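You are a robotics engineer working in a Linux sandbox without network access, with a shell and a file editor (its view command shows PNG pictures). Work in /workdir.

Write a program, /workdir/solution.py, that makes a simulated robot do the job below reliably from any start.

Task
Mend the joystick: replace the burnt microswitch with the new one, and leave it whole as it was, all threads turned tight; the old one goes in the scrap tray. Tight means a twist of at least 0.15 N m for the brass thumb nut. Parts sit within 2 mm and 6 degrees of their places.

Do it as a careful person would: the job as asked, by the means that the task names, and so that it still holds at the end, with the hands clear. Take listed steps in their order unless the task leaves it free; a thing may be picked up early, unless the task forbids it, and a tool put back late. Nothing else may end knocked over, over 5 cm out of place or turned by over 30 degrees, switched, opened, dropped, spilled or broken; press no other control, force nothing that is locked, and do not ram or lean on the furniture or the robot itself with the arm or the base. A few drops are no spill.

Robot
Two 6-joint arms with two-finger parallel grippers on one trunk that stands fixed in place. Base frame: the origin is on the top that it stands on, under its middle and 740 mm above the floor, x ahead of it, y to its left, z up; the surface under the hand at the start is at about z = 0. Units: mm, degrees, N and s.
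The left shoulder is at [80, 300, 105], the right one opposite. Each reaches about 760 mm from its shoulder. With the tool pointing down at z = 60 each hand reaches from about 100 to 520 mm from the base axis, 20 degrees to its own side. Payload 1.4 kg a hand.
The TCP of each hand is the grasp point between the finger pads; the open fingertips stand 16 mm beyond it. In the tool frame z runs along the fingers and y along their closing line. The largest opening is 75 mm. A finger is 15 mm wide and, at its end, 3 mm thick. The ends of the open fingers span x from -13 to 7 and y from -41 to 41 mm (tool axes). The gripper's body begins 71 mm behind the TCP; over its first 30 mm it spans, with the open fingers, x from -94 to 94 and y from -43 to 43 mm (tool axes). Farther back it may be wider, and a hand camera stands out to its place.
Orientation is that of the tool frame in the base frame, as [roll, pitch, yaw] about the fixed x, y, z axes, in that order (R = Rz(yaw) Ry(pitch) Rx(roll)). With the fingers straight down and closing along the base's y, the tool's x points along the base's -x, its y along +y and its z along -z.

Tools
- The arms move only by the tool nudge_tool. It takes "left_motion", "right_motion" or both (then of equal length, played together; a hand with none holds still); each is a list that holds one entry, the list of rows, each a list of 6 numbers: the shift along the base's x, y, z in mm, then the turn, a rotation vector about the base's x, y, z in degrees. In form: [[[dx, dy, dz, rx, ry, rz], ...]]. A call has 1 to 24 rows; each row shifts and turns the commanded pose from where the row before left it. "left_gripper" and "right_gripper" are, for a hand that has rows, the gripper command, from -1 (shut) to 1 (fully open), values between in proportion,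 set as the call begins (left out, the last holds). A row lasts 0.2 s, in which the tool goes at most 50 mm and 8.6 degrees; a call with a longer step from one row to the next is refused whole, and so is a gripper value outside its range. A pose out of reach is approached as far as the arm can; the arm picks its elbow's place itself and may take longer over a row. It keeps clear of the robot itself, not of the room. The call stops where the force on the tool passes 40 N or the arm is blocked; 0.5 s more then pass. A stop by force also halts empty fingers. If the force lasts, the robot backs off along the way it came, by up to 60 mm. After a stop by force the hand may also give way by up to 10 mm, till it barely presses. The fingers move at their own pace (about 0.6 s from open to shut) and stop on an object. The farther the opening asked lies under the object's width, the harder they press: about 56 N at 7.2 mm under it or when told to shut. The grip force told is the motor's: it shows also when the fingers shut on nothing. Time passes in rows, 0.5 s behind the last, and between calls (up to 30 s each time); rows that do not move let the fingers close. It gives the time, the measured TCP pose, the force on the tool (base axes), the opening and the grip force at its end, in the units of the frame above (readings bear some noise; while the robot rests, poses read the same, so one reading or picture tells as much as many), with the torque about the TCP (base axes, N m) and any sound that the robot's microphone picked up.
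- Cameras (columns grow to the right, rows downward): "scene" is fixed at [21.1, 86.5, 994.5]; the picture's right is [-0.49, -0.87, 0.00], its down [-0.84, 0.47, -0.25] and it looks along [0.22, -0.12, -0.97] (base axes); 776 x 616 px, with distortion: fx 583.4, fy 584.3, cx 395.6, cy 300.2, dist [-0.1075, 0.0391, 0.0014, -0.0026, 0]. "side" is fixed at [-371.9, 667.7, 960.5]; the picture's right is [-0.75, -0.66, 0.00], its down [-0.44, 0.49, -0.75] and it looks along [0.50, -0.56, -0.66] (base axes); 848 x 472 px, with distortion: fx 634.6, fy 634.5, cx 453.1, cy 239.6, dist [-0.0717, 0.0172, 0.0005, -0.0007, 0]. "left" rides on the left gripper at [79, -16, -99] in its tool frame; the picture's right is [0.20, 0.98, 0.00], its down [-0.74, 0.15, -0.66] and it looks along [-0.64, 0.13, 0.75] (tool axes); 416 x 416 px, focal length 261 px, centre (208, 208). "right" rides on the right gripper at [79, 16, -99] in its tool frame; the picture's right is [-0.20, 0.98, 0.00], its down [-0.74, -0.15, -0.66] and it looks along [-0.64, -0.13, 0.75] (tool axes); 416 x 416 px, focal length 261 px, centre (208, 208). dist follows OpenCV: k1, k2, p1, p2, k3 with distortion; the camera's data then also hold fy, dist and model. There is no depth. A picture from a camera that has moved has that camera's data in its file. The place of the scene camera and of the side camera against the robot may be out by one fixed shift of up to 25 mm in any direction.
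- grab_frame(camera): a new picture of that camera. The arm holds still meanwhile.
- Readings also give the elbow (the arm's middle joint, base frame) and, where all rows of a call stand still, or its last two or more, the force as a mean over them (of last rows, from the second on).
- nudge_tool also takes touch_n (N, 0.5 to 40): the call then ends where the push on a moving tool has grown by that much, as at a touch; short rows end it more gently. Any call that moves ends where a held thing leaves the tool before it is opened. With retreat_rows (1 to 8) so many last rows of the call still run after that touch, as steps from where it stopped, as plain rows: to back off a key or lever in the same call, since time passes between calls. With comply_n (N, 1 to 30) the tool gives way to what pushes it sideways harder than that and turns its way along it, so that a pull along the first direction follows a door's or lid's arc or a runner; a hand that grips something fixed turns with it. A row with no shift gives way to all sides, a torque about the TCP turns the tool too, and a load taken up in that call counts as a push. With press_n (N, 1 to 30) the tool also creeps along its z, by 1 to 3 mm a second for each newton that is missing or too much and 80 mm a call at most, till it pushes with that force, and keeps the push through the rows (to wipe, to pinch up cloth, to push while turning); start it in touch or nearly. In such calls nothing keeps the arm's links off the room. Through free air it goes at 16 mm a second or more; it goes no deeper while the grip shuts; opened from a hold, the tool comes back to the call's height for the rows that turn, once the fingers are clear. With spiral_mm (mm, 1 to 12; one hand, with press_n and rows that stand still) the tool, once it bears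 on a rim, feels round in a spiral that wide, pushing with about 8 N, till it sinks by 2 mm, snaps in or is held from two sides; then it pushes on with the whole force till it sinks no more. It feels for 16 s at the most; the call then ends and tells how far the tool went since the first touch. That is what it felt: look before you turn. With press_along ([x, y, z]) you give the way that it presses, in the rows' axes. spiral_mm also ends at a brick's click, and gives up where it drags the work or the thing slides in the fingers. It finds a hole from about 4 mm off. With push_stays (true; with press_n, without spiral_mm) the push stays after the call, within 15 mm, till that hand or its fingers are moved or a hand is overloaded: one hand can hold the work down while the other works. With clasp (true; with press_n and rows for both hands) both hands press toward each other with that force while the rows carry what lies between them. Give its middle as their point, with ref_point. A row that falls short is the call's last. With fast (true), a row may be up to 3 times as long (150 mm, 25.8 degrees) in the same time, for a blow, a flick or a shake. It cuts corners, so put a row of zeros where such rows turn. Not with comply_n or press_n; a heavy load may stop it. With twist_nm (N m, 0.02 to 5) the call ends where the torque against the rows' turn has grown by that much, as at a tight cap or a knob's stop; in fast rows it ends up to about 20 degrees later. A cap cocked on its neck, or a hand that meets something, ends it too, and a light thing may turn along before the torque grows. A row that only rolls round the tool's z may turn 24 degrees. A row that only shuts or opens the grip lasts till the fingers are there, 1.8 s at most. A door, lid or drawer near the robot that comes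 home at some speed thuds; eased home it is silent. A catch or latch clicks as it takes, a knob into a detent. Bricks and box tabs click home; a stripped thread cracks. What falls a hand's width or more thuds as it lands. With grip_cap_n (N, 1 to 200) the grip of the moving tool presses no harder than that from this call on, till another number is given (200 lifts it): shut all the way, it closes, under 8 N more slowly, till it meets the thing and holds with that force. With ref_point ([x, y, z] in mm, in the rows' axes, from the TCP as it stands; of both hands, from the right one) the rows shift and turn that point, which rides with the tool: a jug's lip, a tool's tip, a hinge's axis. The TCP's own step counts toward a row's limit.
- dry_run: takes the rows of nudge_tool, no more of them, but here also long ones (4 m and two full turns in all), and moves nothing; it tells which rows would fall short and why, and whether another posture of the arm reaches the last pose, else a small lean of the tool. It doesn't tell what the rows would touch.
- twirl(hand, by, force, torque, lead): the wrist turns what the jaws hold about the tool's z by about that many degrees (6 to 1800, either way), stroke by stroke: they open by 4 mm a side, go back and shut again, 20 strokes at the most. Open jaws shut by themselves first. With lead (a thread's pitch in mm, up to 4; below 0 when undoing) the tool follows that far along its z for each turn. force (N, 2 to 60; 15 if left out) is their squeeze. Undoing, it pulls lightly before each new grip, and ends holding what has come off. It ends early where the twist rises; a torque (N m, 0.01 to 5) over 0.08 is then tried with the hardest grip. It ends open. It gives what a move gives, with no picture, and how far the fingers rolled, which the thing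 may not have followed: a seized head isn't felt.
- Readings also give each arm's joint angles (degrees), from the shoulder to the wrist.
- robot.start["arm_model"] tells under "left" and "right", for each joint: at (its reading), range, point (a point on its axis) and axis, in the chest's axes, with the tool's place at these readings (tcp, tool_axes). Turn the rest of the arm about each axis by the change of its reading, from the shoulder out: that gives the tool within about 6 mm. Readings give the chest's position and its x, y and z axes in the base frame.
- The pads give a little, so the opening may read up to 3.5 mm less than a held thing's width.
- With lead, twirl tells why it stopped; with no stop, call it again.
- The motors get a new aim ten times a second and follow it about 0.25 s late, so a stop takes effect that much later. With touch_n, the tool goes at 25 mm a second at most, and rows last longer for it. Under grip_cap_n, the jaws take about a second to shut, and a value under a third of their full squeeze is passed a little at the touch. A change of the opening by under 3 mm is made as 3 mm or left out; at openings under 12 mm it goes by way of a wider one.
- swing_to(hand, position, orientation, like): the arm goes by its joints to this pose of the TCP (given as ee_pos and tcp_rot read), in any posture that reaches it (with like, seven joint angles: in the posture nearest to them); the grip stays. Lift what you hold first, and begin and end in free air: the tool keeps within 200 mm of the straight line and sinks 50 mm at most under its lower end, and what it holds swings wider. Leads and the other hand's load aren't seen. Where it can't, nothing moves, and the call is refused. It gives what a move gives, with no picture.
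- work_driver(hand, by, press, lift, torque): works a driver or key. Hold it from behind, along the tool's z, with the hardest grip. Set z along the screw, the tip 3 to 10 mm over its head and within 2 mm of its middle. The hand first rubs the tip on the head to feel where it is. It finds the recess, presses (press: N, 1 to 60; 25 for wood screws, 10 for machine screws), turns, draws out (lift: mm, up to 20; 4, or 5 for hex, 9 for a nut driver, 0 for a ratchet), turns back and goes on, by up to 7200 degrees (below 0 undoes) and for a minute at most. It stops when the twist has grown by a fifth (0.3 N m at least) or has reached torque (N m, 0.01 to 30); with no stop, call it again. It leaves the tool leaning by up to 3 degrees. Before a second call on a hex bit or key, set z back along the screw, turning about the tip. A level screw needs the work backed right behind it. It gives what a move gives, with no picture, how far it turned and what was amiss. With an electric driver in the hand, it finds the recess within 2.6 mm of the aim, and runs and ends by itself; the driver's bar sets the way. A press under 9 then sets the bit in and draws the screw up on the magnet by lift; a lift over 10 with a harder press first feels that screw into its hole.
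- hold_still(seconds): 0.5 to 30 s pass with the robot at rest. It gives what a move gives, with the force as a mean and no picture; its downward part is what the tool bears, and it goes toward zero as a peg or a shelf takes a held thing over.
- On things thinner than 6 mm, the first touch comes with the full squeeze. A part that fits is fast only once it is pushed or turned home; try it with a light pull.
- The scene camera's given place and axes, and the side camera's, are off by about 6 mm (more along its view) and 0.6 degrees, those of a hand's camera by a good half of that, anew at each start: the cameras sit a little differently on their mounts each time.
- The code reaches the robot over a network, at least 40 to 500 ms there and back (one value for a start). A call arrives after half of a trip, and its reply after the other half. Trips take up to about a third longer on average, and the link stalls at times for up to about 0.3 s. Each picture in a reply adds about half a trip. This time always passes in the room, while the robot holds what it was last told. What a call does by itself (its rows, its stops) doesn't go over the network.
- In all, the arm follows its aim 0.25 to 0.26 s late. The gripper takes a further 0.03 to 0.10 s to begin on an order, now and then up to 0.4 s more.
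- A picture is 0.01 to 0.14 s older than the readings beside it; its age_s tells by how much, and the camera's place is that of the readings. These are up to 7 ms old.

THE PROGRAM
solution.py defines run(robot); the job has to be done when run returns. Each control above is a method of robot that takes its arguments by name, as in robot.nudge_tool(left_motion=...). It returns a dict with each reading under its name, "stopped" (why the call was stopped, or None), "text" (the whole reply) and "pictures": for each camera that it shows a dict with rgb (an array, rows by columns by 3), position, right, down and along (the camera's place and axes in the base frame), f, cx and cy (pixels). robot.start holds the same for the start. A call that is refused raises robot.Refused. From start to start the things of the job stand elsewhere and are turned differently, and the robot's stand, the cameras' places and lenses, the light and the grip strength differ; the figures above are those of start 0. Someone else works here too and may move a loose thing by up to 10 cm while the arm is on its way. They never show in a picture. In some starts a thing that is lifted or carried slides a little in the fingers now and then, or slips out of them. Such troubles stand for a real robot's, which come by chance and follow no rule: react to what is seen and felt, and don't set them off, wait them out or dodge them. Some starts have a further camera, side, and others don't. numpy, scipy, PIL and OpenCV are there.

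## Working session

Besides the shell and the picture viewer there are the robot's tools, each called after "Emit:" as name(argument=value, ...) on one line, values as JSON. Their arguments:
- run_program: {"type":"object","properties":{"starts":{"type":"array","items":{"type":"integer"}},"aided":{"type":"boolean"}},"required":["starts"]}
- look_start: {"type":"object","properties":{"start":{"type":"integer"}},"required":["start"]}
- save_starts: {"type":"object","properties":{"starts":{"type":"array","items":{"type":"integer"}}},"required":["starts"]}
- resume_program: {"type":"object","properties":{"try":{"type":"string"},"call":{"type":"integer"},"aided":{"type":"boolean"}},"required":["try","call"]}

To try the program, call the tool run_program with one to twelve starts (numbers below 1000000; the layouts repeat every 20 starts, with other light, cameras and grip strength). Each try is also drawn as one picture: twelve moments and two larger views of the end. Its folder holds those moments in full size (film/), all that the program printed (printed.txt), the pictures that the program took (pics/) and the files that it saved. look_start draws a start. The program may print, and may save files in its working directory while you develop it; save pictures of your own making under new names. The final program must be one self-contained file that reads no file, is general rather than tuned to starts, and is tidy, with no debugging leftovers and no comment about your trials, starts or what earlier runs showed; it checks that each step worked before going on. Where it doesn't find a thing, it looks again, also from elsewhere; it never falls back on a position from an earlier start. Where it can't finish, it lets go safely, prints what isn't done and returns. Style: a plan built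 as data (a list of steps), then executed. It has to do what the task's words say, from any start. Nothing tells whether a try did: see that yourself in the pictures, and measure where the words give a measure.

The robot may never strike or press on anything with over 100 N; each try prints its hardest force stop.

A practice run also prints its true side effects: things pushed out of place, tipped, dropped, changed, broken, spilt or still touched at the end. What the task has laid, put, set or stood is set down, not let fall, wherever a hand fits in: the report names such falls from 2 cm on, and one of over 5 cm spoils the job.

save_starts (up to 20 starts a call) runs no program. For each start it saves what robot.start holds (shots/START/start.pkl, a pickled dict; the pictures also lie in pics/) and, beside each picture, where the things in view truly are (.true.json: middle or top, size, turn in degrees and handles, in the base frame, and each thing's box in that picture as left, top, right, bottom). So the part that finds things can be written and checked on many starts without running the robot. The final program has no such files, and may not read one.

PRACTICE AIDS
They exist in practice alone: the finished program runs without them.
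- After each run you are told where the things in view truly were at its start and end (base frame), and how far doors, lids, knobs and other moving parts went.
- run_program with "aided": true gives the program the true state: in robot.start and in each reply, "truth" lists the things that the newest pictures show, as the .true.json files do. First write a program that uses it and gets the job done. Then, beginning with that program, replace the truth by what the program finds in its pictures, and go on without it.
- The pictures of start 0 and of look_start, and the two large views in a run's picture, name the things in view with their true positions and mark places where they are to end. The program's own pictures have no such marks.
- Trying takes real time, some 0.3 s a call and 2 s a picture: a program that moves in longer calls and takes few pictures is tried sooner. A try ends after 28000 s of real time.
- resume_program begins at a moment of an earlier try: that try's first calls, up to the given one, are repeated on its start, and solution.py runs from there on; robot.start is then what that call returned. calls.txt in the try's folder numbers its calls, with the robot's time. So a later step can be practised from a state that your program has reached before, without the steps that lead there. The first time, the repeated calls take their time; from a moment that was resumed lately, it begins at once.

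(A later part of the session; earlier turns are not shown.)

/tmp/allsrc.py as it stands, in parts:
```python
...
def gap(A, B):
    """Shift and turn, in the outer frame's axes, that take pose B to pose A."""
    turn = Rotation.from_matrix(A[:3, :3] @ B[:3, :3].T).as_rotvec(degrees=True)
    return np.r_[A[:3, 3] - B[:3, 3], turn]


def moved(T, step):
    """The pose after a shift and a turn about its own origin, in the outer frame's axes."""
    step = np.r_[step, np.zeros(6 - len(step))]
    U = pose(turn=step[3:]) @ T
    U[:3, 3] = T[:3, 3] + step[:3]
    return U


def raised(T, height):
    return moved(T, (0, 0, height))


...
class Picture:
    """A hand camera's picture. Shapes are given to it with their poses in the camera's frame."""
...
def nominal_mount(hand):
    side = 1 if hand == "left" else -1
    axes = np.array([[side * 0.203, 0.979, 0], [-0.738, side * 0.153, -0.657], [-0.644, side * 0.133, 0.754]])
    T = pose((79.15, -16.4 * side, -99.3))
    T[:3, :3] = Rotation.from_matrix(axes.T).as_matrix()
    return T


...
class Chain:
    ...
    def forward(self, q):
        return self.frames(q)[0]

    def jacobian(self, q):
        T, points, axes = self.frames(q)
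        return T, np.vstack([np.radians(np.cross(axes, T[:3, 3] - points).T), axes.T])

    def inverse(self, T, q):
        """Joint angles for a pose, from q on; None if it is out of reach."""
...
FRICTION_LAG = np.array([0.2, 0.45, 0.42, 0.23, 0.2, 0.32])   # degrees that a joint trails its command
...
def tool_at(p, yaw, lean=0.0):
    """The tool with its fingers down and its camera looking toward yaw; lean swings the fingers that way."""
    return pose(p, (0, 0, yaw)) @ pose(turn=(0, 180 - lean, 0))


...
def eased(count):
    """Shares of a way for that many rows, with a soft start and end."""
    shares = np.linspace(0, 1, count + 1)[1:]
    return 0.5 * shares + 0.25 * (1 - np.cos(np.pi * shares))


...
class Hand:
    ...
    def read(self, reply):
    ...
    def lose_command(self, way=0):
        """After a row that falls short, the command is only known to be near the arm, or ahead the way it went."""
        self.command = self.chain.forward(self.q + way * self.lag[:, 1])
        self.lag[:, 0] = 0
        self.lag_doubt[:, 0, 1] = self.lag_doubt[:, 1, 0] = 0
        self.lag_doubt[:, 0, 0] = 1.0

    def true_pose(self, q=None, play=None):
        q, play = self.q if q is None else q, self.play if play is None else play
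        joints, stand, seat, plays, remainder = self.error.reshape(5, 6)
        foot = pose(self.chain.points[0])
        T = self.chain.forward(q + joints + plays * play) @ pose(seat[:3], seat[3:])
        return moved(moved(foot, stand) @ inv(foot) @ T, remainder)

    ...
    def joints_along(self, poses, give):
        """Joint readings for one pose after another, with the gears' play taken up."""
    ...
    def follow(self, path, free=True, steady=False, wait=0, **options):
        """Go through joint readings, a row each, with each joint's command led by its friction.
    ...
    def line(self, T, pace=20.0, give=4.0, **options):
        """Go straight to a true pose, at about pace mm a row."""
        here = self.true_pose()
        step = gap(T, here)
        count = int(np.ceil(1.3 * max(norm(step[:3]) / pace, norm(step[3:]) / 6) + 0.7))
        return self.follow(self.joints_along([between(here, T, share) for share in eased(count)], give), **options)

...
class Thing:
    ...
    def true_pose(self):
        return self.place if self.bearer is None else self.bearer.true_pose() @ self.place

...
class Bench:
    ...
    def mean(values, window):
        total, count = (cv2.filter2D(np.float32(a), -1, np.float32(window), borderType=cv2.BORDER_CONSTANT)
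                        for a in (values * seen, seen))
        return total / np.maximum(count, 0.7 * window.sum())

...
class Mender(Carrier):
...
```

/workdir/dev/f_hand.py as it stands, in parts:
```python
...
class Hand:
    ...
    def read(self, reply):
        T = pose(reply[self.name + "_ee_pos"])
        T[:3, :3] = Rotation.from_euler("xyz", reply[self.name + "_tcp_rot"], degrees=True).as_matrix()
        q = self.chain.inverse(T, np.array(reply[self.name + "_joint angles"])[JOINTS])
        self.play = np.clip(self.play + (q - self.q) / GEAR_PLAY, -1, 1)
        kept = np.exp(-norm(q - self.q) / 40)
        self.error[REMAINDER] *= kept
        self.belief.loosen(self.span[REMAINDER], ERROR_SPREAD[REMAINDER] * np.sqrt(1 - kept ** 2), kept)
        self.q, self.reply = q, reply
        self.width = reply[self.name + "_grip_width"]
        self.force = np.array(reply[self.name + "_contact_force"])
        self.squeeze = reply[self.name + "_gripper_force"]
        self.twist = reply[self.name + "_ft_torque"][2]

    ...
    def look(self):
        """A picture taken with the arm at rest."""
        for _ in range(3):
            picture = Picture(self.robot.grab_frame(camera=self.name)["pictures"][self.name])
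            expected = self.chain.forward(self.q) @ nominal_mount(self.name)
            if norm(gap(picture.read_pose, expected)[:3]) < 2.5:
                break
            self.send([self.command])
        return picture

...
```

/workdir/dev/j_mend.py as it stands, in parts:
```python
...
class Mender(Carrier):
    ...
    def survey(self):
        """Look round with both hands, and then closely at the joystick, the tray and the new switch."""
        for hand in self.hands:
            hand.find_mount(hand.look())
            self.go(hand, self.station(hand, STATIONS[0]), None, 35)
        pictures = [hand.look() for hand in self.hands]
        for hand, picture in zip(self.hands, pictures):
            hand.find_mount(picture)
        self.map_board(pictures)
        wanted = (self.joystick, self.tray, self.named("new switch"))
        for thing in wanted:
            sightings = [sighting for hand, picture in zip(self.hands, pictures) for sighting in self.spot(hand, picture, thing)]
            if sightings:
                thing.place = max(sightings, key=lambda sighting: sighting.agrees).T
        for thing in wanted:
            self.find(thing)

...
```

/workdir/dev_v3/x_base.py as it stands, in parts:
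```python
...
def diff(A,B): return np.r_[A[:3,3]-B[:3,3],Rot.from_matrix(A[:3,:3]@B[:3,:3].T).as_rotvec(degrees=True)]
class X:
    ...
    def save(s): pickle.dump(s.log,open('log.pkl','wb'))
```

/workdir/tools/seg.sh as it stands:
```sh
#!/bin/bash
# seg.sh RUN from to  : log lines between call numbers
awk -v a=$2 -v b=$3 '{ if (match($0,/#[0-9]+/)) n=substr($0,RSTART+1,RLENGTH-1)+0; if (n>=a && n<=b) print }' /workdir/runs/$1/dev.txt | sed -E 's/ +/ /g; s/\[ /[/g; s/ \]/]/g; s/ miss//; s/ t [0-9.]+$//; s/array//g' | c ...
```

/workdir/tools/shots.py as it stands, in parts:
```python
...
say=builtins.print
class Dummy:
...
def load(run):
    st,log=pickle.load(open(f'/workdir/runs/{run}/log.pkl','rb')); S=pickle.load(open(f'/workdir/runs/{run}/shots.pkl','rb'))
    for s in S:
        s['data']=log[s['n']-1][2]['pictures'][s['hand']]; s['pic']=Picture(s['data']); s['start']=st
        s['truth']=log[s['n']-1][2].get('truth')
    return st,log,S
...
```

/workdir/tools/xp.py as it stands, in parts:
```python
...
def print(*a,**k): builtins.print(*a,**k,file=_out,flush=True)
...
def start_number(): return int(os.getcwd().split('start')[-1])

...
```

```bash
cd /workdir; tools/seg.sh 017_start21 134 150 150 | grep -v watch_held; echo; tools/seg.sh 017_start28 14 56 150 | grep -v "stroke.*() {}"
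```

```text
 go #134 right [196. -59. 145.] 90 [-0.66 2.33 0.77 0.3 0.29 -0.27]
 fit #135 sight joystick 0.69 136 [-0.72 0.92 -0.06 0.12 0.25 0.23]
 come_down #136 [-1.69 -1.36 0.87 -0.1 0.04 0.01] F [0.3 0.9 0.4] w 70.3 0.0
 come_down #137 [0.99 0.85 -2.74 -0.16 -0.05 -0.06] F [-1. -0.3 -0.5] w 70.3 0.1
 fit #138 sight joystick 0.66 141 [0.53 -0.51 0.15 -0.1 0.11 -0.14]
 come_down #139 [1.12 -0.42 0.65 0.46 -0.15 0.05] F [0.1 1.2 0.5] w 70.3 0.1
 fit #140 sight joystick 0.67 141 [0.44 -0.2 -0.41 -0.08 -0.03 -0.07]
 come_down #141 [0.61 -0.21 -1.74 -0.45 0.2 -0.06] F [-1. -0.1 0.8] w 70.3 0.0
 come_down #142 [-0.98 -0.19 3.76 0.12 -0.21 -0.14] F [0.7 0.7 0.3] w 70.3 0.2
 come_down #143 [0.45 0.79 -1.95 -0.28 -0.01 0.11] F [-0.3 -0.1 1.] w 70.3 0.0
 jaws #144 52.5 55.4 23.4 [0.5 1.3 3.7]
 pick #145 [-0.56 -1.12 -2.58 -0.19 0.33 -0.04] F [-0.4 -0.6 -0.7] w 55.4 23.3
== set_down gate plate #146 (([212.1, 85.9, 10.]), -90)
 go #147 right [210. 86. 44.] 0 [0.28 -0.97 1.5 0.19 -0.05 -0.28]
 lower #149 [1.05 0.79 3.22 -0.1 0.34 -0.05] F [-0.4 -0.1 3.6] w 55.4 23.6
 sink #150 [0.64 0.63 8.63 0.76 -0.07 0.02] F [0.3 1. 9.2] w 55.4 23.6
 SINK False 1.5

 spot #14 find left new switch [('0.45', 111, 47, 0, -94, '0.60')]
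== close_look new switch #14 (([110.7, 46.6, 0.]), -94)
 go #15 left [115. 25. 56.] -79 [0.56 -0.91 1.85 -0.48 -0.07 -0.95]
 spot #16 close_look left new switch [('0.66', 104, 42, 0, -58, '0.81')]
STEP unscrew left nut #16 t None
== unscrew left nut #16
 go #17 left [248. -16. 158.] -181 [-2.9 -1.87 -0.63 0.09 0.3 -0.16]
 fit #18 sight joystick 0.75 253 [-2.45 -7.27 -1.62 -0.74 0.51 0.37]
 fit #18 gauge left nut 0.83 13 [0.31 0.07 0.27 -0.15 0.12 -0.]
 come_down #19 [0.58 0.68 -1.34 0.21 -0.13 0.22] F [1.2 -1.9 0.4] w 40.2 0.0
 come_down #20 [0.73 0.88 -1.68 0.33 -0.07 0.28] F [0.2 -1.5 1.4] w 40.2 0.0
 fit #21 sight joystick 0.76 265 [1.02 1.03 0.25 -0.07 -0.08 0.18]
 come_down #22 [-0.65 -0.31 -1.45 0.19 -0.09 0.04] F [-0.4 -0.3 0.7] w 40.2 0.0
 fit #23 sight joystick 0.76 268 [0.33 0.24 -0.06 -0.02 -0.06 0.13]
 come_down #24 [-0.57 -0.39 0.73 0.12 0.02 -0.09] F [-1.3 -0.1 -0.4] w 40.2 0.0
 stroke #25 -181 59 (7,) {} [-0.92 -0.93 0.63 -0.28 -0.03 -0.39] F [0. -1.5 1.8] M -0.04 w 22.6 39.1 h 0.67
 fit #27 sight joystick 0.75 263 [0.24 0.22 0.28 -0.19 0.02 0.12]
 stroke #28 -181 59 (3,) {} [-2.45 -3.22 -1.7 -0.34 0.52 -0.66] F [0.7 -1.2 0.7] M -0.01 w 23.0 12.1 h 1.33
 stroke #30 -181 59 (3,) {} [-0.3 0.69 -1.79 0.03 -0.05 -0.4] F [0.9 -0.9 -0.3] M -0.01 w 23.0 14.4 h 2.00
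 stroke #32 -181 59 (3,) {} [-1.1 -0.63 -0.71 0.01 -0.04 -0.3] F [0.8 0.3 0.7] M -0.07 w 23.0 11.0 h 2.67
 fit #34 sight joystick 0.76 268 [0.33 -0.27 0.29 -0.05 -0.09 0.06]
 stroke #35 -181 59 (3,) {} [-1.41 -1.57 0.75 -0.52 -0.2 -0.46] F [1.2 -2. 0.7] M -0.02 w 23.0 13.6 h 3.33
 stroke #37 -181 59 (3,) {} [-0.66 -0.33 -1.02 -0.21 -0.19 -0.58] F [1.1 -1.1 1.] M -0.02 w 23.0 9.8 h 4.00
 stroke #39 -181 59 (3,) {} [-0.85 -0.6 -0.63 -0.24 0.1 -0.37] F [-0.3 -0.4 -0.5] M -0.02 w 23.0 14.1 h 4.67
 fit #41 sight joystick 0.75 268 [-0.11 -0.05 -0.38 -0. 0.08 -0.]
 stroke #42 -181 59 (3,) {} [-1.34 -1.09 0.04 -0.39 0.05 -0.56] F [0.5 -1.8 0.4] M 0.01 w 23.0 10.4 h 5.33
 comes_off #43 [-0.17 0.29 -3.97 -0.15 0.24 -0.33] F [-1.6 0.1 -3.3] w 23.0 10.2
 comes_off #44 [-0.52 -0.43 0.24 -0.19 0.22 -0.23] F [0.4 0.5 1.] w 23.0 10.1
 stroke #46 -181 59 (3,) {} [-1.12 -1.46 -0.94 -0.2 -0.08 -0.27] F [0.4 0. -0.6] M -0.01 w 23.0 13.8 h 6.00
 comes_off #47 [-0.61 -0.53 -5.04 -0.17 -0.06 -0.14] F [-1.1 -0.2 -5.1] w 23.0 14.0
 comes_off #48 [-0.31 -0.87 -1.03 -0.23 -0.16 -0.14] F [0.7 -1.6 0.2] w 23.0 14.5
 stroke #50 -181 59 (3,) {} [-0.4 -0.04 -0.17 0.01 -0.25 -0.3] F [1.3 -1.4 0.8] M -0.04 w 23.0 14.2 h 6.40
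 comes_off #51 [1.23 0.74 -2.03 -0.03 -0.12 0.11] F [-0.8 0. -1.1] w 23.0 14.1
 comes_off #52 [-0.06 0.76 -2.54 0.07 -0.03 0.15] F [-0.2 1.5 -0.6] w 23.0 14.5
 #53 nudge_tool {} stopped in row 4 (left hand): the held thing left the tool; the commanded pose is now the measured one ['stopped in row 4 (left han
 comes_off #53 [0.18 0.61 0.67 -0.18 -0.21 -0.03] F [-0.7 1.7 -0.8] w 21.1 0.1
== park left nut #53
== pick left nut #53 left (([-0. , -0. , 18.6]), -90)
== set_down left nut #53 (([348.5, -46.1, 10.]), 180)
Trouble: the left nut slipped out of the fingers.
 recover #55 [17.28 -25.31 8.06 -6.79 -4.82 -0.24] F [-0.2 -0.3 0.3] w 21.1 0.0
== unscrew left nut #55
== park left nut #55
== close_look left nut #55 (([357.4, -63.5, 141.3]), -176)
 go #56 left [210. 430. 190.] -40 [-1.16 -0.3 0.49 1.63 -1.16 0.25]
```

```bash
cd /workdir; tools/seg.sh 017_start31 188 200 250; echo; tools/seg.sh 017_start32 176 180 150|head; echo;  tools/seg.sh 017_start23 190 216 250; echo; grep -h "nudge_tool" runs/017_start2[02]/dev.txt | cut -c1-260
```

```text
 sink #188 [-1.03 0.53 3.63 0.15 0.16 -0.] F [0. -0.4 4.] w 27.6 23.6
 SINK False 1.5
 release #189 [-0.48 0.5 0.28 0.22 0.04 0.01] F [0. 2.1 1.] w 27.6 24.0
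 jaws #190 38.6 38.6 0.0 [-0.2 1.5 -0.2]
 release #191 [0.03 2.99 -0.95 0.76 0.28 0.13] F [0.8 -1.4 0.2] w 38.6 0.0
 scrap #192 [-2.09 2.76 -2.16 0.63 0.33 -0.16] F [-0.6 0.6 -0.3] w 38.6 0.1
 fit #193 sight burnt switch 0.67 35 [0.54 0.27 -1.33 0.23 0.02 0.08]
STEP mount new switch #193 t None
== mount new switch #193
== pick new switch #193 left (([-0. , 3.5, 18.1]), 90)
 #194 nudge_tool {'left_gripper': 0.01333333333333342} None ["left hand out of reach, approached as far as the arm can: row 22 (row 22: the arm would meet the robot's body; short by 8.0 mm and 0.0 degrees)"] 441.9
 #195 nudge_tool {'left_gripper': 0.01333333333333342} None ["left hand out of reach, approached as far as the arm can: row 1 (row 1: the arm would meet the robot's body; short by 5.0 mm and 1.0 degrees)"] 443.1
Trouble: the left arm was stopped on its way.
== mount new switch #195
== pick new switch #195 left (([-0. , 5.4, 18.2]), 90)
 #196 nudge_tool {'left_gripper': 0.01333333333333342} None ["left hand out of reach, approached as far as the arm can: row 1 (row 1: the arm would meet the robot's body; short by 3.0 mm and 3.0 degrees)"] 444.5
 #197 nudge_tool {'left_gripper': 0.01333333333333342} None ["left hand out of reach, approached as far as the arm can: row 1 (row 1: the arm would meet the robot's body; short by 3.0 mm and 3.0 degrees)"] 445.6
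Trouble: the left arm was stopped on its way.
== mount new switch #197
== pick new switch #197 left (([-0. , 5.4, 18.2]), 90)
 #198 nudge_tool {'left_gripper': 0.01333333333333342} None ["left hand out of reach, approached as far as the arm can: row 1 (row 1: the arm would meet the robot's body; short by 4.0 mm and 3.0 degrees)"] 446.9
 #199 nudge_tool {'left_gripper': 0.01333333333333342} None ["left hand out of reach, approached as far as the arm can: row 1 (row 1: the arm would meet the robot's body; short by 4.0 mm and 3.0 degrees)"] 448.0
Trouble: the left arm was stopped on its way.
== mount new switch #199
== pick new switch #199 left (([-0. , 5.4, 18.2]), 90)
 #200 nudge_tool {'left_gripper': 0.01333333333333342} None ["left hand out of reach, approached as far as the arm can: row 1 (row 1: the arm would meet the robot's body; short by 3.0 mm and 3.0 degrees)"] 449.3

 release #176 [0.4 -0.35 0.05 0.06 0.01 0.03] F [-1.8 1.6 -0.8] w 27.4 19.6
 jaws #177 38.4 38.5 0.1 [-0.1 0.9 -0.4]
 release #178 [0.25 -1.29 -0.31 0.43 0.13 -0.26] F [-0.1 -0.2 0.1] w 38.5 0.0
 scrap #179 [0.52 -1.99 3.6 -0.33 -0.02 0.01] F [-0.8 0.6 0.5] w 38.5 0.2
 fit #180 sight burnt switch 0.81 52 [-0.94 -0.62 0.08 0.01 0.03 -0.3]
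STEP mount new switch #180 t None
== mount new switch #180
== pick new switch #180 left (([-0. , 3.5, 18.1]), 90)
Trouble: no clear way for the left arm.
== mount new switch #180

 sink #190 [2.23 0.2 7.12 0.48 -0.99 -0.01] F [-3.1 -1.4 11.5] w 27.6 20.2
 SINK False 1.5
 release #191 [-0.03 -0.07 0.17 -0.18 0.13 0.02] F [-1. -2.1 3.4] w 27.6 20.6
 jaws #192 38.6 38.8 0.0 [0. -0.4 0.7]
 release #193 [0.46 -0.4 -0.15 0.16 0.07 -0.03] F [0.9 -0.2 -1.2] w 38.8 0.1
 scrap #194 [0.57 -0.82 -0.37 0.08 0.02 -0.33] F [0.1 -0.6 -0.4] w 38.8 0.1
 fit #195 sight burnt switch 0.77 42 [0.72 -0.5 1.24 -0.02 -0.08 -0.71]
STEP mount new switch #195 t None
== mount new switch #195
== pick new switch #195 left (([5.4, -0. , 18.2]), 0)
 go #196 right [210. -430. 190.] 40 [1.05 0.36 -1.81 -4.74 -4.53 -1.41]
 #197 nudge_tool {'left_gripper': -0.09333333333333338} None ["left hand out of reach, approached as far as the arm can: row 21 (row 21: the arm would meet the robot's body; short by 16.0 mm and 0.0 degrees)"] 414.6
 #198 nudge_tool {'left_gripper': -0.09333333333333338} None ["left hand out of reach, approached as far as the arm can: row 2 (row 2: the arm would meet the robot's body; short by 9.0 mm and 0.0 degrees)"] 415.6
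Trouble: the left arm was stopped on its way.
 recover #199 [-0.92 4.68 -3.73 0.73 0.21 0.09] F [-1. -0.7 -1.2] w 34.4 0.0
== mount new switch #199
== pick new switch #199 left (([7.2, -0. , 18.1]), 0)
 go #200 left [95. 36. 40.] -102 [-1.56 4.11 -2.84 0.88 0.23 -0.33]
 fit #201 sight new switch 0.74 48 [0.41 0.25 -0.08 -0.35 -0.03 -1.8]
 come_down #202 [0.04 1.41 0.55 0.57 0.31 0.17] F [-0.2 -0.3 -0.3] w 34.4 0.0
 come_down #203 [1.15 0.57 3.7 0.17 0.31 -0.29] F [-0.4 -0.1 0.8] w 34.4 0.0
 fit #204 sight new switch 0.81 53 [1.05 0.64 0.32 -0.3 -0.01 -0.15]
 come_down #205 [2.01 1.61 0.42 0.51 0.43 -0.35] F [0.3 -0.8 0.2] w 34.4 0.1
 fit #206 sight new switch 0.79 49 [0.57 -0.27 0.28 -0.27 -0.01 -0.34]
 come_down #207 [1.91 1.03 0.09 0.47 0.58 -0.73] F [-0.5 -0.5 0.9] w 34.4 0.1
 come_down #208 [2.77 1.29 -0.45 0.54 0.82 -0.69] F [-0.4 2. 3.8] w 34.4 0.1
 come_down #209 [2.64 1.3 -0.53 0.68 0.98 -0.69] F [-0.4 0.2 1.4] w 34.4 0.0
 jaws #210 20.5 23.0 19.9 [0.2 0.1 0.3]
 pick #211 [-1.6 4.98 0.79 2.73 0.5 -0.04] F [-0.2 -0.7 -1.2] w 23.0 20.0
 fit #212 watch_held new switch 0.79 37 [0.31 -0.86 -0.12 -0.14 -0.08 -0.24]
 fit #212 watch_held new switch 0.80 37 [1.71 -0.86 0.5 -0.15 -0.91 -0.18]
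== set_down new switch #212 (([180. , 92.1, 10.]), 90)
 go #213 left [179. 101. 46.] -91 [4.57 3.46 2.58 1.48 2.11 -2.34]
 fit #214 watch_held new switch 0.71 33 [0. -0.24 0.06 -0.07 0.1 -0.13]
 fit #214 watch_held new switch 0.71 33 [0.28 -0.25 0.19 -0.08 0.49 -0.13]
 lower #215 [0.79 1.16 0.74 -0.22 0.02 0.1] F [0.5 -0.6 0.8] w 23.0 20.1
 sink #216 [0.58 -0.31 2.86 -0.52 -0.22 0.11] F [-0.5 -0.2 1.9] w 23.0 20.3
 SINK False 1.5

   #427 nudge_tool {'fast': True, 'left_gripper': -0.43999999999999995} stopped in row 12 (left hand): the held thing left the tool; the commanded pose is now the measured one ['stopped in row 12 (left hand): the held thing left the tool; the commanded pose is
   #436 nudge_tool {'fast': True, 'left_gripper': -0.43999999999999995} stopped in row 12 (left hand): the held thing left the tool; the commanded pose is now the measured one ['stopped in row 12 (left hand): the held thing left the tool; the commanded pose is
   #197 nudge_tool {} stopped in row 8 (left hand): the held thing left the tool; the commanded pose is now the measured one ['stopped in row 8 (left hand): the held thing left the tool; the commanded pose is now the measured one'] 366.8
   #214 nudge_tool {} None ['left hand out of reach, approached as far as the arm can: row 6 (row 6: joint 4 at its end (1 is at the shoulder); short by 28.0 mm and 5.0 degrees)'] 396.7
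   #228 nudge_tool {} stopped in row 2 (left hand): the held thing left the tool; the commanded pose is now the measured one ['stopped in row 2 (left hand): the held thing left the tool; the commanded pose is now the measured one'] 422.8
   #378 nudge_tool {'left_gripper': 0.06666666666666665} None ['left hand out of reach, approached as far as the arm can: row 15 (row 15: joint 4 at its end (1 is at the shoulder); short by 6.0 mm and 2.0 degrees)'] 692.0
   #425 nudge_tool {'fast': True, 'left_gripper': -0.43999999999999995} stopped in row 12 (left hand): the held thing left the tool; the commanded pose is now the measured one ['stopped in row 12 (left hand): the held thing left the tool; the commanded pose is
```

```bash
cd /workdir; export OMP_NUM_THREADS=1; cat > /tmp/a.py <<'E'
import sys; sys.argv=['x']; __name__='x'
exec(open('/workdir/tools/shots.py').read())
def cmds(run):
    st,log=pickle.load(open(f'/workdir/runs/{run}/log.pkl','rb')); b=Mender(Dummy(st)); out={}
    for n,(name,k,r) in enumerate(log):
        if name!='nudge_tool': continue
        h=b.hands['right_motion' in k]; q0=h.q.copy(); qs=[]; c0=h.chain.inverse(h.command,h.q)
        for row in k[h.name+'_motion'][0]:
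            h.command=moved(h.command,row); qs.append(h.chain.inverse(h.command,h.q))
        h.read(r)
        if r['stopped'] or any('out of reach' in key for key in r): h.lose_command()
        out[n+1]=(h.name,q0,c0,qs,h.q.copy(),h.chain.jacobian(h.q)[1])
    return out
if __name__=='x':
  o=cmds('017_start21')
  for n in (136,137,139,141,142,143):
    name,q0,c0,qs,q,J=o[n]
    say(n,'up',qs[2]-c0,'down',qs[-1]-qs[2],'lag',qs[-1]-q,'moved',q-q0)
  say(J[:3])
E
python3 /tmp/a.py; grep -h "come_down" runs/017_start*/dev.txt | wc -l
```

```text
136 up [ 0.57 -0.2   1.34 -1.01  1.68  1.66] down [-0.88 -0.03  1.65 -1.59 -1.59 -2.15] lag [-0.25 -0.61  0.68 -0.59 -0.25 -0.41] moved [ 0.16 -0.63  3.19 -2.29  0.15 -0.36]
137 up [ 0.63  1.47  0.58 -1.01  1.55  2.03] down [-0.88  0.01  1.58 -1.59 -1.59 -2.15] lag [-0.21  0.15  0.42 -0.1  -0.41 -0.43] moved [-0.29  0.72  2.42 -3.09  0.12 -0.09]
139 up [ 0.73 -1.35 -2.21  2.59  1.48  2.11] down [-0.88  0.01  1.97 -2.14 -1.59 -2.15] lag [ 0.08 -0.44  0.34 -0.06 -0.16 -0.1 ] moved [-0.44 -0.74 -0.16  0.41 -0.36 -0.38]
141 up [ 1.14  1.41 -2.07  2.26  1.76  2.37] down [-0.88  0.01  1.96 -2.13 -1.59 -2.17] lag [ 0.04  0.06  0.51 -0.28 -0.26 -0.19] moved [ 0.3   0.93 -0.29  0.35  0.26  0.29]
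142 up [ 0.97 -1.46 -1.92  2.09  1.54  2.2 ] down [-0.89  0.01  1.96 -2.13 -1.59 -2.17] lag [-0.2  -0.55  1.   -0.85 -0.46 -0.54] moved [ 0.32 -0.84 -0.44  0.53  0.15  0.39]
143 up [ 0.61  1.34 -1.63  1.74  1.49  1.93] down [-0.88  0.01  1.95 -2.13 -1.59 -2.15] lag [-0.2   0.03  0.71 -0.36 -0.49 -0.35] moved [-0.27  0.77  0.61 -0.89 -0.07 -0.41]
[[-4.26  0.16 -2.03 -2.03  2.57 -0.77]
 [ 2.33  0.3  -3.76 -3.75 -1.39  0.01]
 [ 0.   -4.51 -4.53 -0.12  0.02  0.01]]
540
```

```bash
cd /workdir; export OMP_NUM_THREADS=1; cat > /tmp/b.py <<'E'
import sys; sys.argv=['x']; __name__='y'
exec(open('/tmp/a.py').read().replace("__name__='x'","__name__='y'"))
rows=[]
for d in sorted(glob.glob('/workdir/runs/017_start*')):
    run=d.split('/')[-1]; st,log=pickle.load(open(d+'/log.pkl','rb')); o=cmds(run)
    for n,(name,q0,c0,qs,q,J) in o.items():
        r=log[n-1][2]
        if r['stopped'] or any(x is None for x in qs) or c0 is None or len(qs)<3 or np.abs(r[name+'_contact_force']).max()>2.2 or log[n-1][1].get('fast'): continue
        Q=np.array([c0,*qs]); D=np.diff(Q,axis=0)
        for j in range(6):
            s=np.sign(D[-1,j]); k=len(D)
            while k>0 and np.sign(D[k-1,j])==s: k-=1
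            run_=abs(D[k:,j].sum())
            rows.append((int(run.split('start')[1])*2+(name=='right'),j,s,run_,abs(D[-1,j]),abs(D[-2,j]),(qs[-1]-q)[j]*s,n))
R=np.array(rows); np.save('/tmp/lag.npy',R)
E
python3 /tmp/b.py; cat > /tmp/c.py <<'E'
import numpy as np
R=np.load('/tmp/lag.npy')
for j in (0,1,2,3,4):
    A=R[(R[:,1]==j)&(R[:,3]>1.2)&(np.abs(R[:,6])<1.6)].copy()
    for a in set(A[:,0]):
        for s in (1,-1):
            m=(A[:,0]==a)&(A[:,2]==s)
            if m.sum()>4: A[m,6]-=np.median(A[m,6])
            else: A[m,6]=np.nan
    A=A[~np.isnan(A[:,6])]
    out=[]
    for lo,hi in ((0,.1),(.1,.2),(.2,.3),(.3,.45),(.45,.7),(.7,1.2),(1.2,2),(2,9)):
        m=(A[:,4]>=lo)&(A[:,4]<hi)
        if m.sum()>5: out.append('%.1f:n%d %+.2f±%.2f'%(lo,m.sum(),np.median(A[m,6]),1.48*np.median(np.abs(A[m,6]-np.median(A[m,6])))))
    print(j,' | '.join(out))
E
python3 /tmp/c.py
```

```text
0 0.0:n91 +0.00±0.18 | 0.1:n20 -0.07±0.19 | 0.2:n24 +0.02±0.23 | 0.3:n79 +0.04±0.19 | 0.5:n40 +0.01±0.22 | 0.7:n31 -0.03±0.19 | 1.2:n51 +0.00±0.36 | 2.0:n201 -0.01±0.26
1 0.0:n185 +0.00±0.23 | 0.1:n121 -0.04±0.32 | 0.2:n52 +0.02±0.37 | 0.3:n71 -0.00±0.22 | 0.5:n99 +0.03±0.25 | 0.7:n160 +0.00±0.28 | 1.2:n101 -0.02±0.31 | 2.0:n38 -0.01±0.37
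2 0.0:n12 -0.03±0.22 | 0.1:n144 -0.01±0.28 | 0.2:n509 -0.00±0.29 | 0.3:n227 +0.02±0.35 | 0.5:n137 +0.02±0.34 | 0.7:n117 +0.02±0.28 | 1.2:n80 -0.04±0.43 | 2.0:n201 -0.04±0.45
3 0.0:n41 -0.09±0.24 | 0.1:n46 -0.06±0.19 | 0.2:n604 +0.01±0.25 | 0.3:n156 +0.00±0.29 | 0.5:n183 +0.01±0.22 | 0.7:n55 +0.08±0.36 | 1.2:n40 +0.04±0.30 | 2.0:n174 -0.07±0.37
4 0.0:n82 -0.07±0.15 | 0.1:n409 +0.00±0.18 | 0.2:n60 -0.02±0.16 | 0.3:n100 +0.02±0.18 | 0.5:n70 +0.03±0.20 | 0.7:n21 +0.04±0.26
```

```bash
cd /workdir; export OMP_NUM_THREADS=1; cat > /tmp/b.py <<'E'
import sys; sys.argv=['x']; __name__='y'
exec(open('/tmp/a.py').read().replace("__name__='x'","__name__='y'"))
for run in ('017_start21','017_start30'):
  st,log=pickle.load(open(f'/workdir/runs/{run}/log.pkl','rb')); b=Mender(Dummy(st))
  txt=open(f'/workdir/runs/{run}/dev.txt').read()
  import re
  ns=[int(x) for x in re.findall(r'come_down #(\d+)',txt)]
  o=cmds(run); k=0
  for n in ns:
    r=log[n-1][2]; name=o[n][0]; h=b.hands[name=='right']; h.read(r); tprev=[x[2].get('time_s') for x in log[:n-1] if x[2].get('time_s')][-1]
    if log[n][0]=='grab_frame':
        p=Picture(log[n][2]['pictures'][name]); d=gap(p.read_pose@inv(nominal_mount(name)),h.chain.forward(h.q))
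    else: continue
    k+=1
    if k<16: say(n,name,'dt %.1f'%(r['time_s']-tprev),'lag',o[n][3][-1]-o[n][4],'down',(o[n][3][-1]-o[n][3][2])[:4],'later',d[:3])
E
python3 /tmp/b.py
```

```text
31 right dt 2.3 lag [-0.03 -0.41  0.39 -0.37 -0.37 -0.14] down [-0.83 -0.06  1.7  -1.6 ] later [ 0.47  0.42 -0.95]
33 right dt 2.6 lag [ 0.09 -0.47  0.59 -0.63 -0.08  0.09] down [-0.83 -0.56  2.25 -2.41] later [ 0.27  0.35 -0.94]
79 right dt 2.3 lag [ 0.22 -0.08 -0.12 -0.17  0.    0.16] down [-0.67 -0.1   1.68 -1.57] later [ 0.52  0.43 -1.05]
81 right dt 2.7 lag [ 0.24 -0.22  0.47 -0.5  -0.2   0.03] down [-0.69 -1.22  2.22 -2.36] later [ 0.29  0.31 -1.21]
121 right dt 2.2 lag [-0.08 -0.54  0.65 -0.71 -0.23 -0.04] down [-0.3  -1.04  1.62 -1.58] later [ 0.32  0.56 -0.62]
137 right dt 2.2 lag [-0.21  0.15  0.42 -0.1  -0.41 -0.43] down [-0.88  0.01  1.58 -1.59] later [ 0.06  0.56 -0.45]
139 right dt 2.7 lag [ 0.08 -0.44  0.34 -0.06 -0.16 -0.1 ] down [-0.88  0.01  1.97 -2.14] later [ 0.16  0.62 -0.27]
24 left dt 2.2 lag [-0.12 -0.33  0.18 -0.06 -0.15 -0.21] down [-0.9  -0.06  1.71 -1.61] later [0.14 0.05 0.84]
26 left dt 2.8 lag [-0.31 -0.31  0.65 -0.45 -0.28 -0.46] down [-0.9  -0.07  2.24 -1.9 ] later [ 0.09 -0.09  1.  ]
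73 right dt 2.3 lag [-0.32 -0.32  0.67 -0.37 -0.34 -0.42] down [-1.01 -0.07  1.7  -1.61] later [ 0.12  0.02 -0.69]
75 right dt 2.9 lag [-0.2  -0.25  0.24 -0.07 -0.17 -0.16] down [-0.47 -0.07  2.34 -1.92] later [ 0.26 -0.   -0.44]
120 right dt 2.3 lag [-0.38 -0.72  0.47 -0.47 -0.46 -0.1 ] down [-0.89 -1.71  2.4  -2.  ] later [ 0.1   0.01 -0.96]
122 right dt 2.7 lag [-0.17 -0.7   0.48 -0.47  0.05  0.02] down [-0.35 -1.71  2.38 -2.04] later [ 0.44 -0.07 -0.66]
139 left dt 2.3 lag [-0.19 -0.3   0.07 -0.1  -0.34 -0.37] down [-0.96 -0.05  1.7  -1.62] later [0.67 0.11 0.89]
141 left dt 2.7 lag [-0.13 -0.26  0.08 -0.16 -0.35 -0.57] down [-0.97 -0.06  2.32 -1.81] later [ 0.04 -0.12  0.92]
158 left dt 2.3 lag [-0.23 -0.33  0.12 -0.05 -0.3  -0.45] down [-1.02 -1.22  2.87 -1.63] later [ 0.21 -0.06  0.78]
177 right dt 2.3 lag [-0.33  0.56  0.84 -0.53 -0.56 -0.29] down [-0.83  0.02  1.53 -1.61] later [ 0.44  0.23 -0.7 ]
179 right dt 2.7 lag [-0.13  0.32  1.06 -0.64 -0.16 -0.27] down [-0.83  1.44  2.42 -1.9 ] later [ 0.51 -0.02 -0.96]
199 left dt 2.3 lag [-0.06  0.28  0.37 -0.19 -0.35 -0.42] down [-0.84  0.61  1.84 -1.66] later [0.04 0.08 0.78]
201 left dt 2.6 lag [-0.27  0.25  0.47 -0.4  -0.58 -0.59] down [-0.84  1.75  1.85 -1.85] later [ 0.08 -0.14  0.42]
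208 left dt 2.8 lag [-0.12 -0.49  0.79 -0.6  -0.32 -0.31] down [-0.84 -0.78  1.63 -1.59] later [0.37 0.12 0.31]
210 left dt 2.7 lag [-0.22 -0.53  0.25 -0.37 -0.59 -0.63] down [-0.83 -0.77  2.33 -1.77] later [0.15 0.03 0.62]
```

```bash
cd /workdir; cat > tools/e1.py <<'E'
exec(open('/workdir/tools/xp.py').read())
def _run(L):
    b=Mender(L); n=start_number(); h=b.hands[(n//20)%2]; rng=np.random.default_rng(n)
    T0=tool_at((300,h.side*290,125) if n%20==2 else (300,h.side*270,62),0,10)
    h.line(raised(tool_at((330,h.side*290,130),0,10),0)); h.line(T0)
    def prof(k,T):
        end=h.joints_along([T],15)[0]; J=h.chain.jacobian(end)[1]
        d=np.array([.7,-1.2,-1.2,0,0,1.5])*(1.7 if k==5 else 1)
        d[3:5]=-np.linalg.solve(J[:2,3:5],J[:2,:3]@d[:3]); above=end+d
        sh={0:eased(5),1:[.5,1],2:[1],3:eased(10),4:eased(5),5:[1/3,2/3,1],6:np.linspace(.1,1,10),7:[.5,.8,.92,1,1,1,1]}[k]
        path=[*np.linspace(h.q,above,4)[1:],*(above+(end-above)*s for s in sh)]
        if k==4:
            path=path[:-1]
            for a in (.25,-.15,.08,-.05,0): path+= [end-d*a]*2
        h.lag[:,0]=0; h.lag[:,1]=FRICTION_LAG
        h.follow(path,free=False)
        return end
    for k in (0,1,2,3,4,5,6,7):
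        M=[]
        for i in range(7):
            T=moved(T0,rng.normal(size=3)*.8); e=prof(k,T); M.append(np.r_[gap(T,h.true_pose())[:3],e-h.q])
        M=np.array(M); print(k,'sd',M.std(0,ddof=1),'mean',M.mean(0)[:3],'z',M[:,2].round(1))
E
echo "exec(open('/workdir/tools/e1.py').read())" > solution.py
```

```text
(no output)
```

Emit:
run_program(starts=[2,22,4,24], aided=true)

```text
start 2: the program ran to its end; ended at 144 s after 58 calls; force stops 0; side effects: none; picture: runs/018_start2/film.png
truly, at the start (base frame, mm): microswitch middle [83.0, 101.0, 5.0], turned -78.0 degrees; link board middle [248.0, 90.0, 101.0], turned -90.0 degrees; gate plate middle [248.0, 90.0, 109.0], turned -90.0 degrees; dust guard middle [248.0, 90.0, 118.0], turned -90.0 degrees; brass thumb nut middle [248.0, 135.0, 128.0], turned -90.0 degrees; brass thumb nut middle [248.0, 45.0, 128.0], turned -90.0 degrees; burnt microswitch middle [222.0, 90.0, 93.0], turned 90.0 degrees; scrap tray top [240.0, -125.0, 14.0], turned -90.0 degrees; joystick kit board middle [320.0, 90.0, 5.0], turned -90.0 degrees; scrap tray middle [240.0, -125.0, 21.0], turned -90.0 degrees; arcade joystick middle [248.0, 90.0, 70.0], turned -90.0 degrees; duster middle [299.0, 535.0, 23.0], its own corners [[287.0, 623.0, 25.0], [280.0, 537.0, 5.0], [260.0, 479.0, 10.0], [378.0, 536.0, 6.0]], 19% lying open; rag tub middle [290.0, 535.0, 20.0], turned -90.0 degrees; hinges case middle [657.0, -415.0, 32.0], turned -95.0 degrees; fuses case middle [667.0, 442.0, 32.0], turned -92.0 degrees; joystick leaflet middle [580.0, 27.0, 133.0], turned -92.0 degrees
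truly, at the end (base frame, mm): microswitch middle [83.0, 101.0, 5.0], turned -78.0 degrees; link board middle [248.0, 90.0, 101.0], turned -90.0 degrees; gate plate middle [248.0, 90.0, 109.0], turned -90.0 degrees; dust guard middle [248.0, 90.0, 118.0], turned -90.0 degrees; brass thumb nut middle [248.0, 135.0, 128.0], turned -90.0 degrees; brass thumb nut middle [248.0, 45.0, 128.0], turned -90.0 degrees; burnt microswitch middle [222.0, 90.0, 93.0], turned 90.0 degrees; scrap tray top [240.0, -125.0, 14.0], turned -90.0 degrees; arcade joystick middle [248.0, 90.0, 70.0], turned -90.0 degrees; joystick kit board middle [320.0, 90.0, 5.0], turned -90.0 degrees; scrap tray middle [240.0, -125.0, 21.0], turned -90.0 degrees; duster middle [299.0, 535.0, 23.0], its own corners [[287.0, 623.0, 25.0], [280.0, 537.0, 5.0], [260.0, 479.0, 10.0], [378.0, 536.0, 6.0]], 19% lying open; rag tub middle [290.0, 535.0, 20.0], turned -90.0 degrees; hinges case middle [657.0, -415.0, 32.0], turned -95.0 degrees; joystick leaflet middle [580.0, 27.0, 133.0], turned -92.0 degrees; fuses case middle [667.0, 442.0, 32.0], turned -92.0 degrees

start 22: the program ran to its end; ended at 141 s after 58 calls; force stops 0; side effects: none; picture: runs/018_start22/film.png
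truly, at the start (base frame, mm): microswitch middle [83.0, 101.0, 5.0], turned -78.0 degrees; microswitch middle [248.0, 116.0, 93.0], turned 0.0 degrees; link board middle [248.0, 90.0, 101.0], turned -90.0 degrees; gate plate middle [248.0, 90.0, 109.0], turned -90.0 degrees; dust guard middle [248.0, 90.0, 118.0], turned -90.0 degrees; brass thumb nut middle [248.0, 135.0, 128.0], turned -90.0 degrees; brass thumb nut middle [248.0, 45.0, 128.0], turned -90.0 degrees; burnt microswitch middle [222.0, 90.0, 93.0], turned 90.0 degrees; scrap tray top [240.0, -125.0, 14.0], turned -90.0 degrees; joystick kit board middle [320.0, 90.0, 5.0], turned -90.0 degrees; scrap tray middle [240.0, -125.0, 21.0], turned -90.0 degrees; arcade joystick middle [248.0, 90.0, 70.0], turned -90.0 degrees; duster middle [299.0, 535.0, 23.0], its own corners [[287.0, 623.0, 25.0], [280.0, 537.0, 5.0], [260.0, 479.0, 10.0], [378.0, 536.0, 6.0]], 19% lying open; rag tub middle [290.0, 535.0, 20.0], turned -90.0 degrees; hinges case middle [657.0, -415.0, 32.0], turned -95.0 degrees; fuses case middle [667.0, 442.0, 32.0], turned -92.0 degrees
truly, at the end (base frame, mm): microswitch middle [83.0, 101.0, 5.0], turned -78.0 degrees; microswitch middle [248.0, 116.0, 93.0], turned 0.0 degrees; link board middle [248.0, 90.0, 101.0], turned -90.0 degrees; gate plate middle [248.0, 90.0, 109.0], turned -90.0 degrees; dust guard middle [248.0, 90.0, 118.0], turned -90.0 degrees; brass thumb nut middle [248.0, 135.0, 128.0], turned -90.0 degrees; brass thumb nut middle [248.0, 45.0, 128.0], turned -90.0 degrees; burnt microswitch middle [222.0, 90.0, 93.0], turned 90.0 degrees; scrap tray top [240.0, -125.0, 14.0], turned -90.0 degrees; scrap tray middle [240.0, -125.0, 21.0], turned -90.0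 degrees; joystick kit board middle [320.0, 90.0, 5.0], turned -90.0 degrees; arcade joystick middle [248.0, 90.0, 70.0], turned -90.0 degrees; duster middle [299.0, 535.0, 23.0], its own corners [[287.0, 623.0, 25.0], [280.0, 537.0, 5.0], [260.0, 479.0, 10.0], [378.0, 536.0, 6.0]], 19% lying open; rag tub middle [290.0, 535.0, 20.0], turned -90.0 degrees; fuses case middle [667.0, 442.0, 32.0], turned -92.0 degrees; joystick leaflet middle [580.0, 27.0, 133.0], turned -92.0 degrees

start 4: the program ran to its end; ended at 145 s after 58 calls; force stops 0; side effects: none; picture: runs/018_start4/film.png
truly, at the start (base frame, mm): microswitch middle [89.0, 101.0, 5.0], turned -129.0 degrees; link board middle [248.0, 90.0, 101.0], turned -90.0 degrees; gate plate middle [248.0, 90.0, 109.0], turned -90.0 degrees; dust guard middle [248.0, 90.0, 118.0], turned -90.0 degrees; brass thumb nut middle [248.0, 135.0, 128.0], turned -90.0 degrees; brass thumb nut middle [248.0, 45.0, 128.0], turned -90.0 degrees; burnt microswitch middle [222.0, 90.0, 93.0], turned 90.0 degrees; scrap tray top [240.0, -125.0, 14.0], turned -90.0 degrees; joystick kit board middle [320.0, 90.0, 5.0], turned -90.0 degrees; scrap tray middle [240.0, -125.0, 21.0], turned -90.0 degrees; arcade joystick middle [248.0, 90.0, 70.0], turned -90.0 degrees; duster middle [299.0, 535.0, 23.0], its own corners [[287.0, 623.0, 25.0], [280.0, 537.0, 5.0], [260.0, 479.0, 10.0], [378.0, 536.0, 6.0]], 19% lying open; rag tub middle [290.0, 535.0, 20.0], turned -90.0 degrees; hinges case middle [657.0, -415.0, 32.0], turned -95.0 degrees; joystick leaflet middle [613.0, 76.0, 133.0], turned -90.0 degrees; fuses case middle [667.0, 442.0, 32.0], turned -92.0 degrees
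truly, at the end (base frame, mm): microswitch middle [89.0, 101.0, 5.0], turned -129.0 degrees; link board middle [248.0, 90.0, 101.0], turned -90.0 degrees; gate plate middle [248.0, 90.0, 109.0], turned -90.0 degrees; dust guard middle [248.0, 90.0, 118.0], turned -90.0 degrees; brass thumb nut middle [248.0, 135.0, 128.0], turned -90.0 degrees; brass thumb nut middle [248.0, 45.0, 128.0], turned -90.0 degrees; burnt microswitch middle [222.0, 90.0, 93.0], turned 90.0 degrees; scrap tray top [240.0, -125.0, 14.0], turned -90.0 degrees; arcade joystick middle [248.0, 90.0, 70.0], turned -90.0 degrees; joystick kit board middle [320.0, 90.0, 5.0], turned -90.0 degrees; scrap tray middle [240.0, -125.0, 21.0], turned -90.0 degrees; duster middle [299.0, 535.0, 23.0], its own corners [[287.0, 623.0, 25.0], [280.0, 537.0, 5.0], [260.0, 479.0, 10.0], [378.0, 536.0, 6.0]], 19% lying open; rag tub middle [290.0, 535.0, 20.0], turned -90.0 degrees; hinges case middle [657.0, -415.0, 32.0], turned -95.0 degrees; joystick leaflet middle [613.0, 76.0, 133.0], turned -90.0 degrees; fuses case middle [667.0, 442.0, 32.0], turned -92.0 degrees

start 24: the program ran to its end; ended at 147 s after 58 calls; force stops 0; side effects: none; picture: runs/018_start24/film.png
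truly, at the start (base frame, mm): microswitch middle [89.0, 101.0, 5.0], turned -129.0 degrees; link board middle [248.0, 90.0, 101.0], turned -90.0 degrees; gate plate middle [248.0, 90.0, 109.0], turned -90.0 degrees; dust guard middle [248.0, 90.0, 118.0], turned -90.0 degrees; brass thumb nut middle [248.0, 135.0, 128.0], turned -90.0 degrees; brass thumb nut middle [248.0, 45.0, 128.0], turned -90.0 degrees; burnt microswitch middle [222.0, 90.0, 93.0], turned 90.0 degrees; scrap tray top [240.0, -125.0, 14.0], turned -90.0 degrees; joystick kit board middle [320.0, 90.0, 5.0], turned -90.0 degrees; scrap tray middle [240.0, -125.0, 21.0], turned -90.0 degrees; arcade joystick middle [248.0, 90.0, 70.0], turned -90.0 degrees; duster middle [299.0, 535.0, 23.0], its own corners [[287.0, 623.0, 25.0], [280.0, 537.0, 5.0], [260.0, 479.0, 10.0], [378.0, 536.0, 6.0]], 19% lying open; rag tub middle [290.0, 535.0, 20.0], turned -90.0 degrees; hinges case middle [657.0, -415.0, 32.0], turned -95.0 degrees; joystick leaflet middle [613.0, 76.0, 133.0], turned -90.0 degrees; fuses case middle [667.0, 442.0, 32.0], turned -92.0 degrees
truly, at the end (base frame, mm): microswitch middle [89.0, 101.0, 5.0], turned -129.0 degrees; link board middle [248.0, 90.0, 101.0], turned -90.0 degrees; gate plate middle [248.0, 90.0, 109.0], turned -90.0 degrees; dust guard middle [248.0, 90.0, 118.0], turned -90.0 degrees; brass thumb nut middle [248.0, 135.0, 128.0], turned -90.0 degrees; brass thumb nut middle [248.0, 45.0, 128.0], turned -90.0 degrees; burnt microswitch middle [222.0, 90.0, 93.0], turned 90.0 degrees; scrap tray top [240.0, -125.0, 14.0], turned -90.0 degrees; scrap tray middle [240.0, -125.0, 21.0], turned -90.0 degrees; joystick kit board middle [320.0, 90.0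, 5.0], turned -90.0 degrees; arcade joystick middle [248.0, 90.0, 70.0], turned -90.0 degrees; duster middle [299.0, 535.0, 23.0], its own corners [[287.0, 623.0, 25.0], [280.0, 537.0, 5.0], [260.0, 479.0, 10.0], [378.0, 536.0, 6.0]], 19% lying open; rag tub middle [290.0, 535.0, 20.0], turned -90.0 degrees; joystick leaflet middle [613.0, 76.0, 133.0], turned -90.0 degrees; fuses case middle [667.0, 442.0, 32.0], turned -92.0 degrees; hinges case middle [657.0, -415.0, 32.0], turned -95.0 degrees
```

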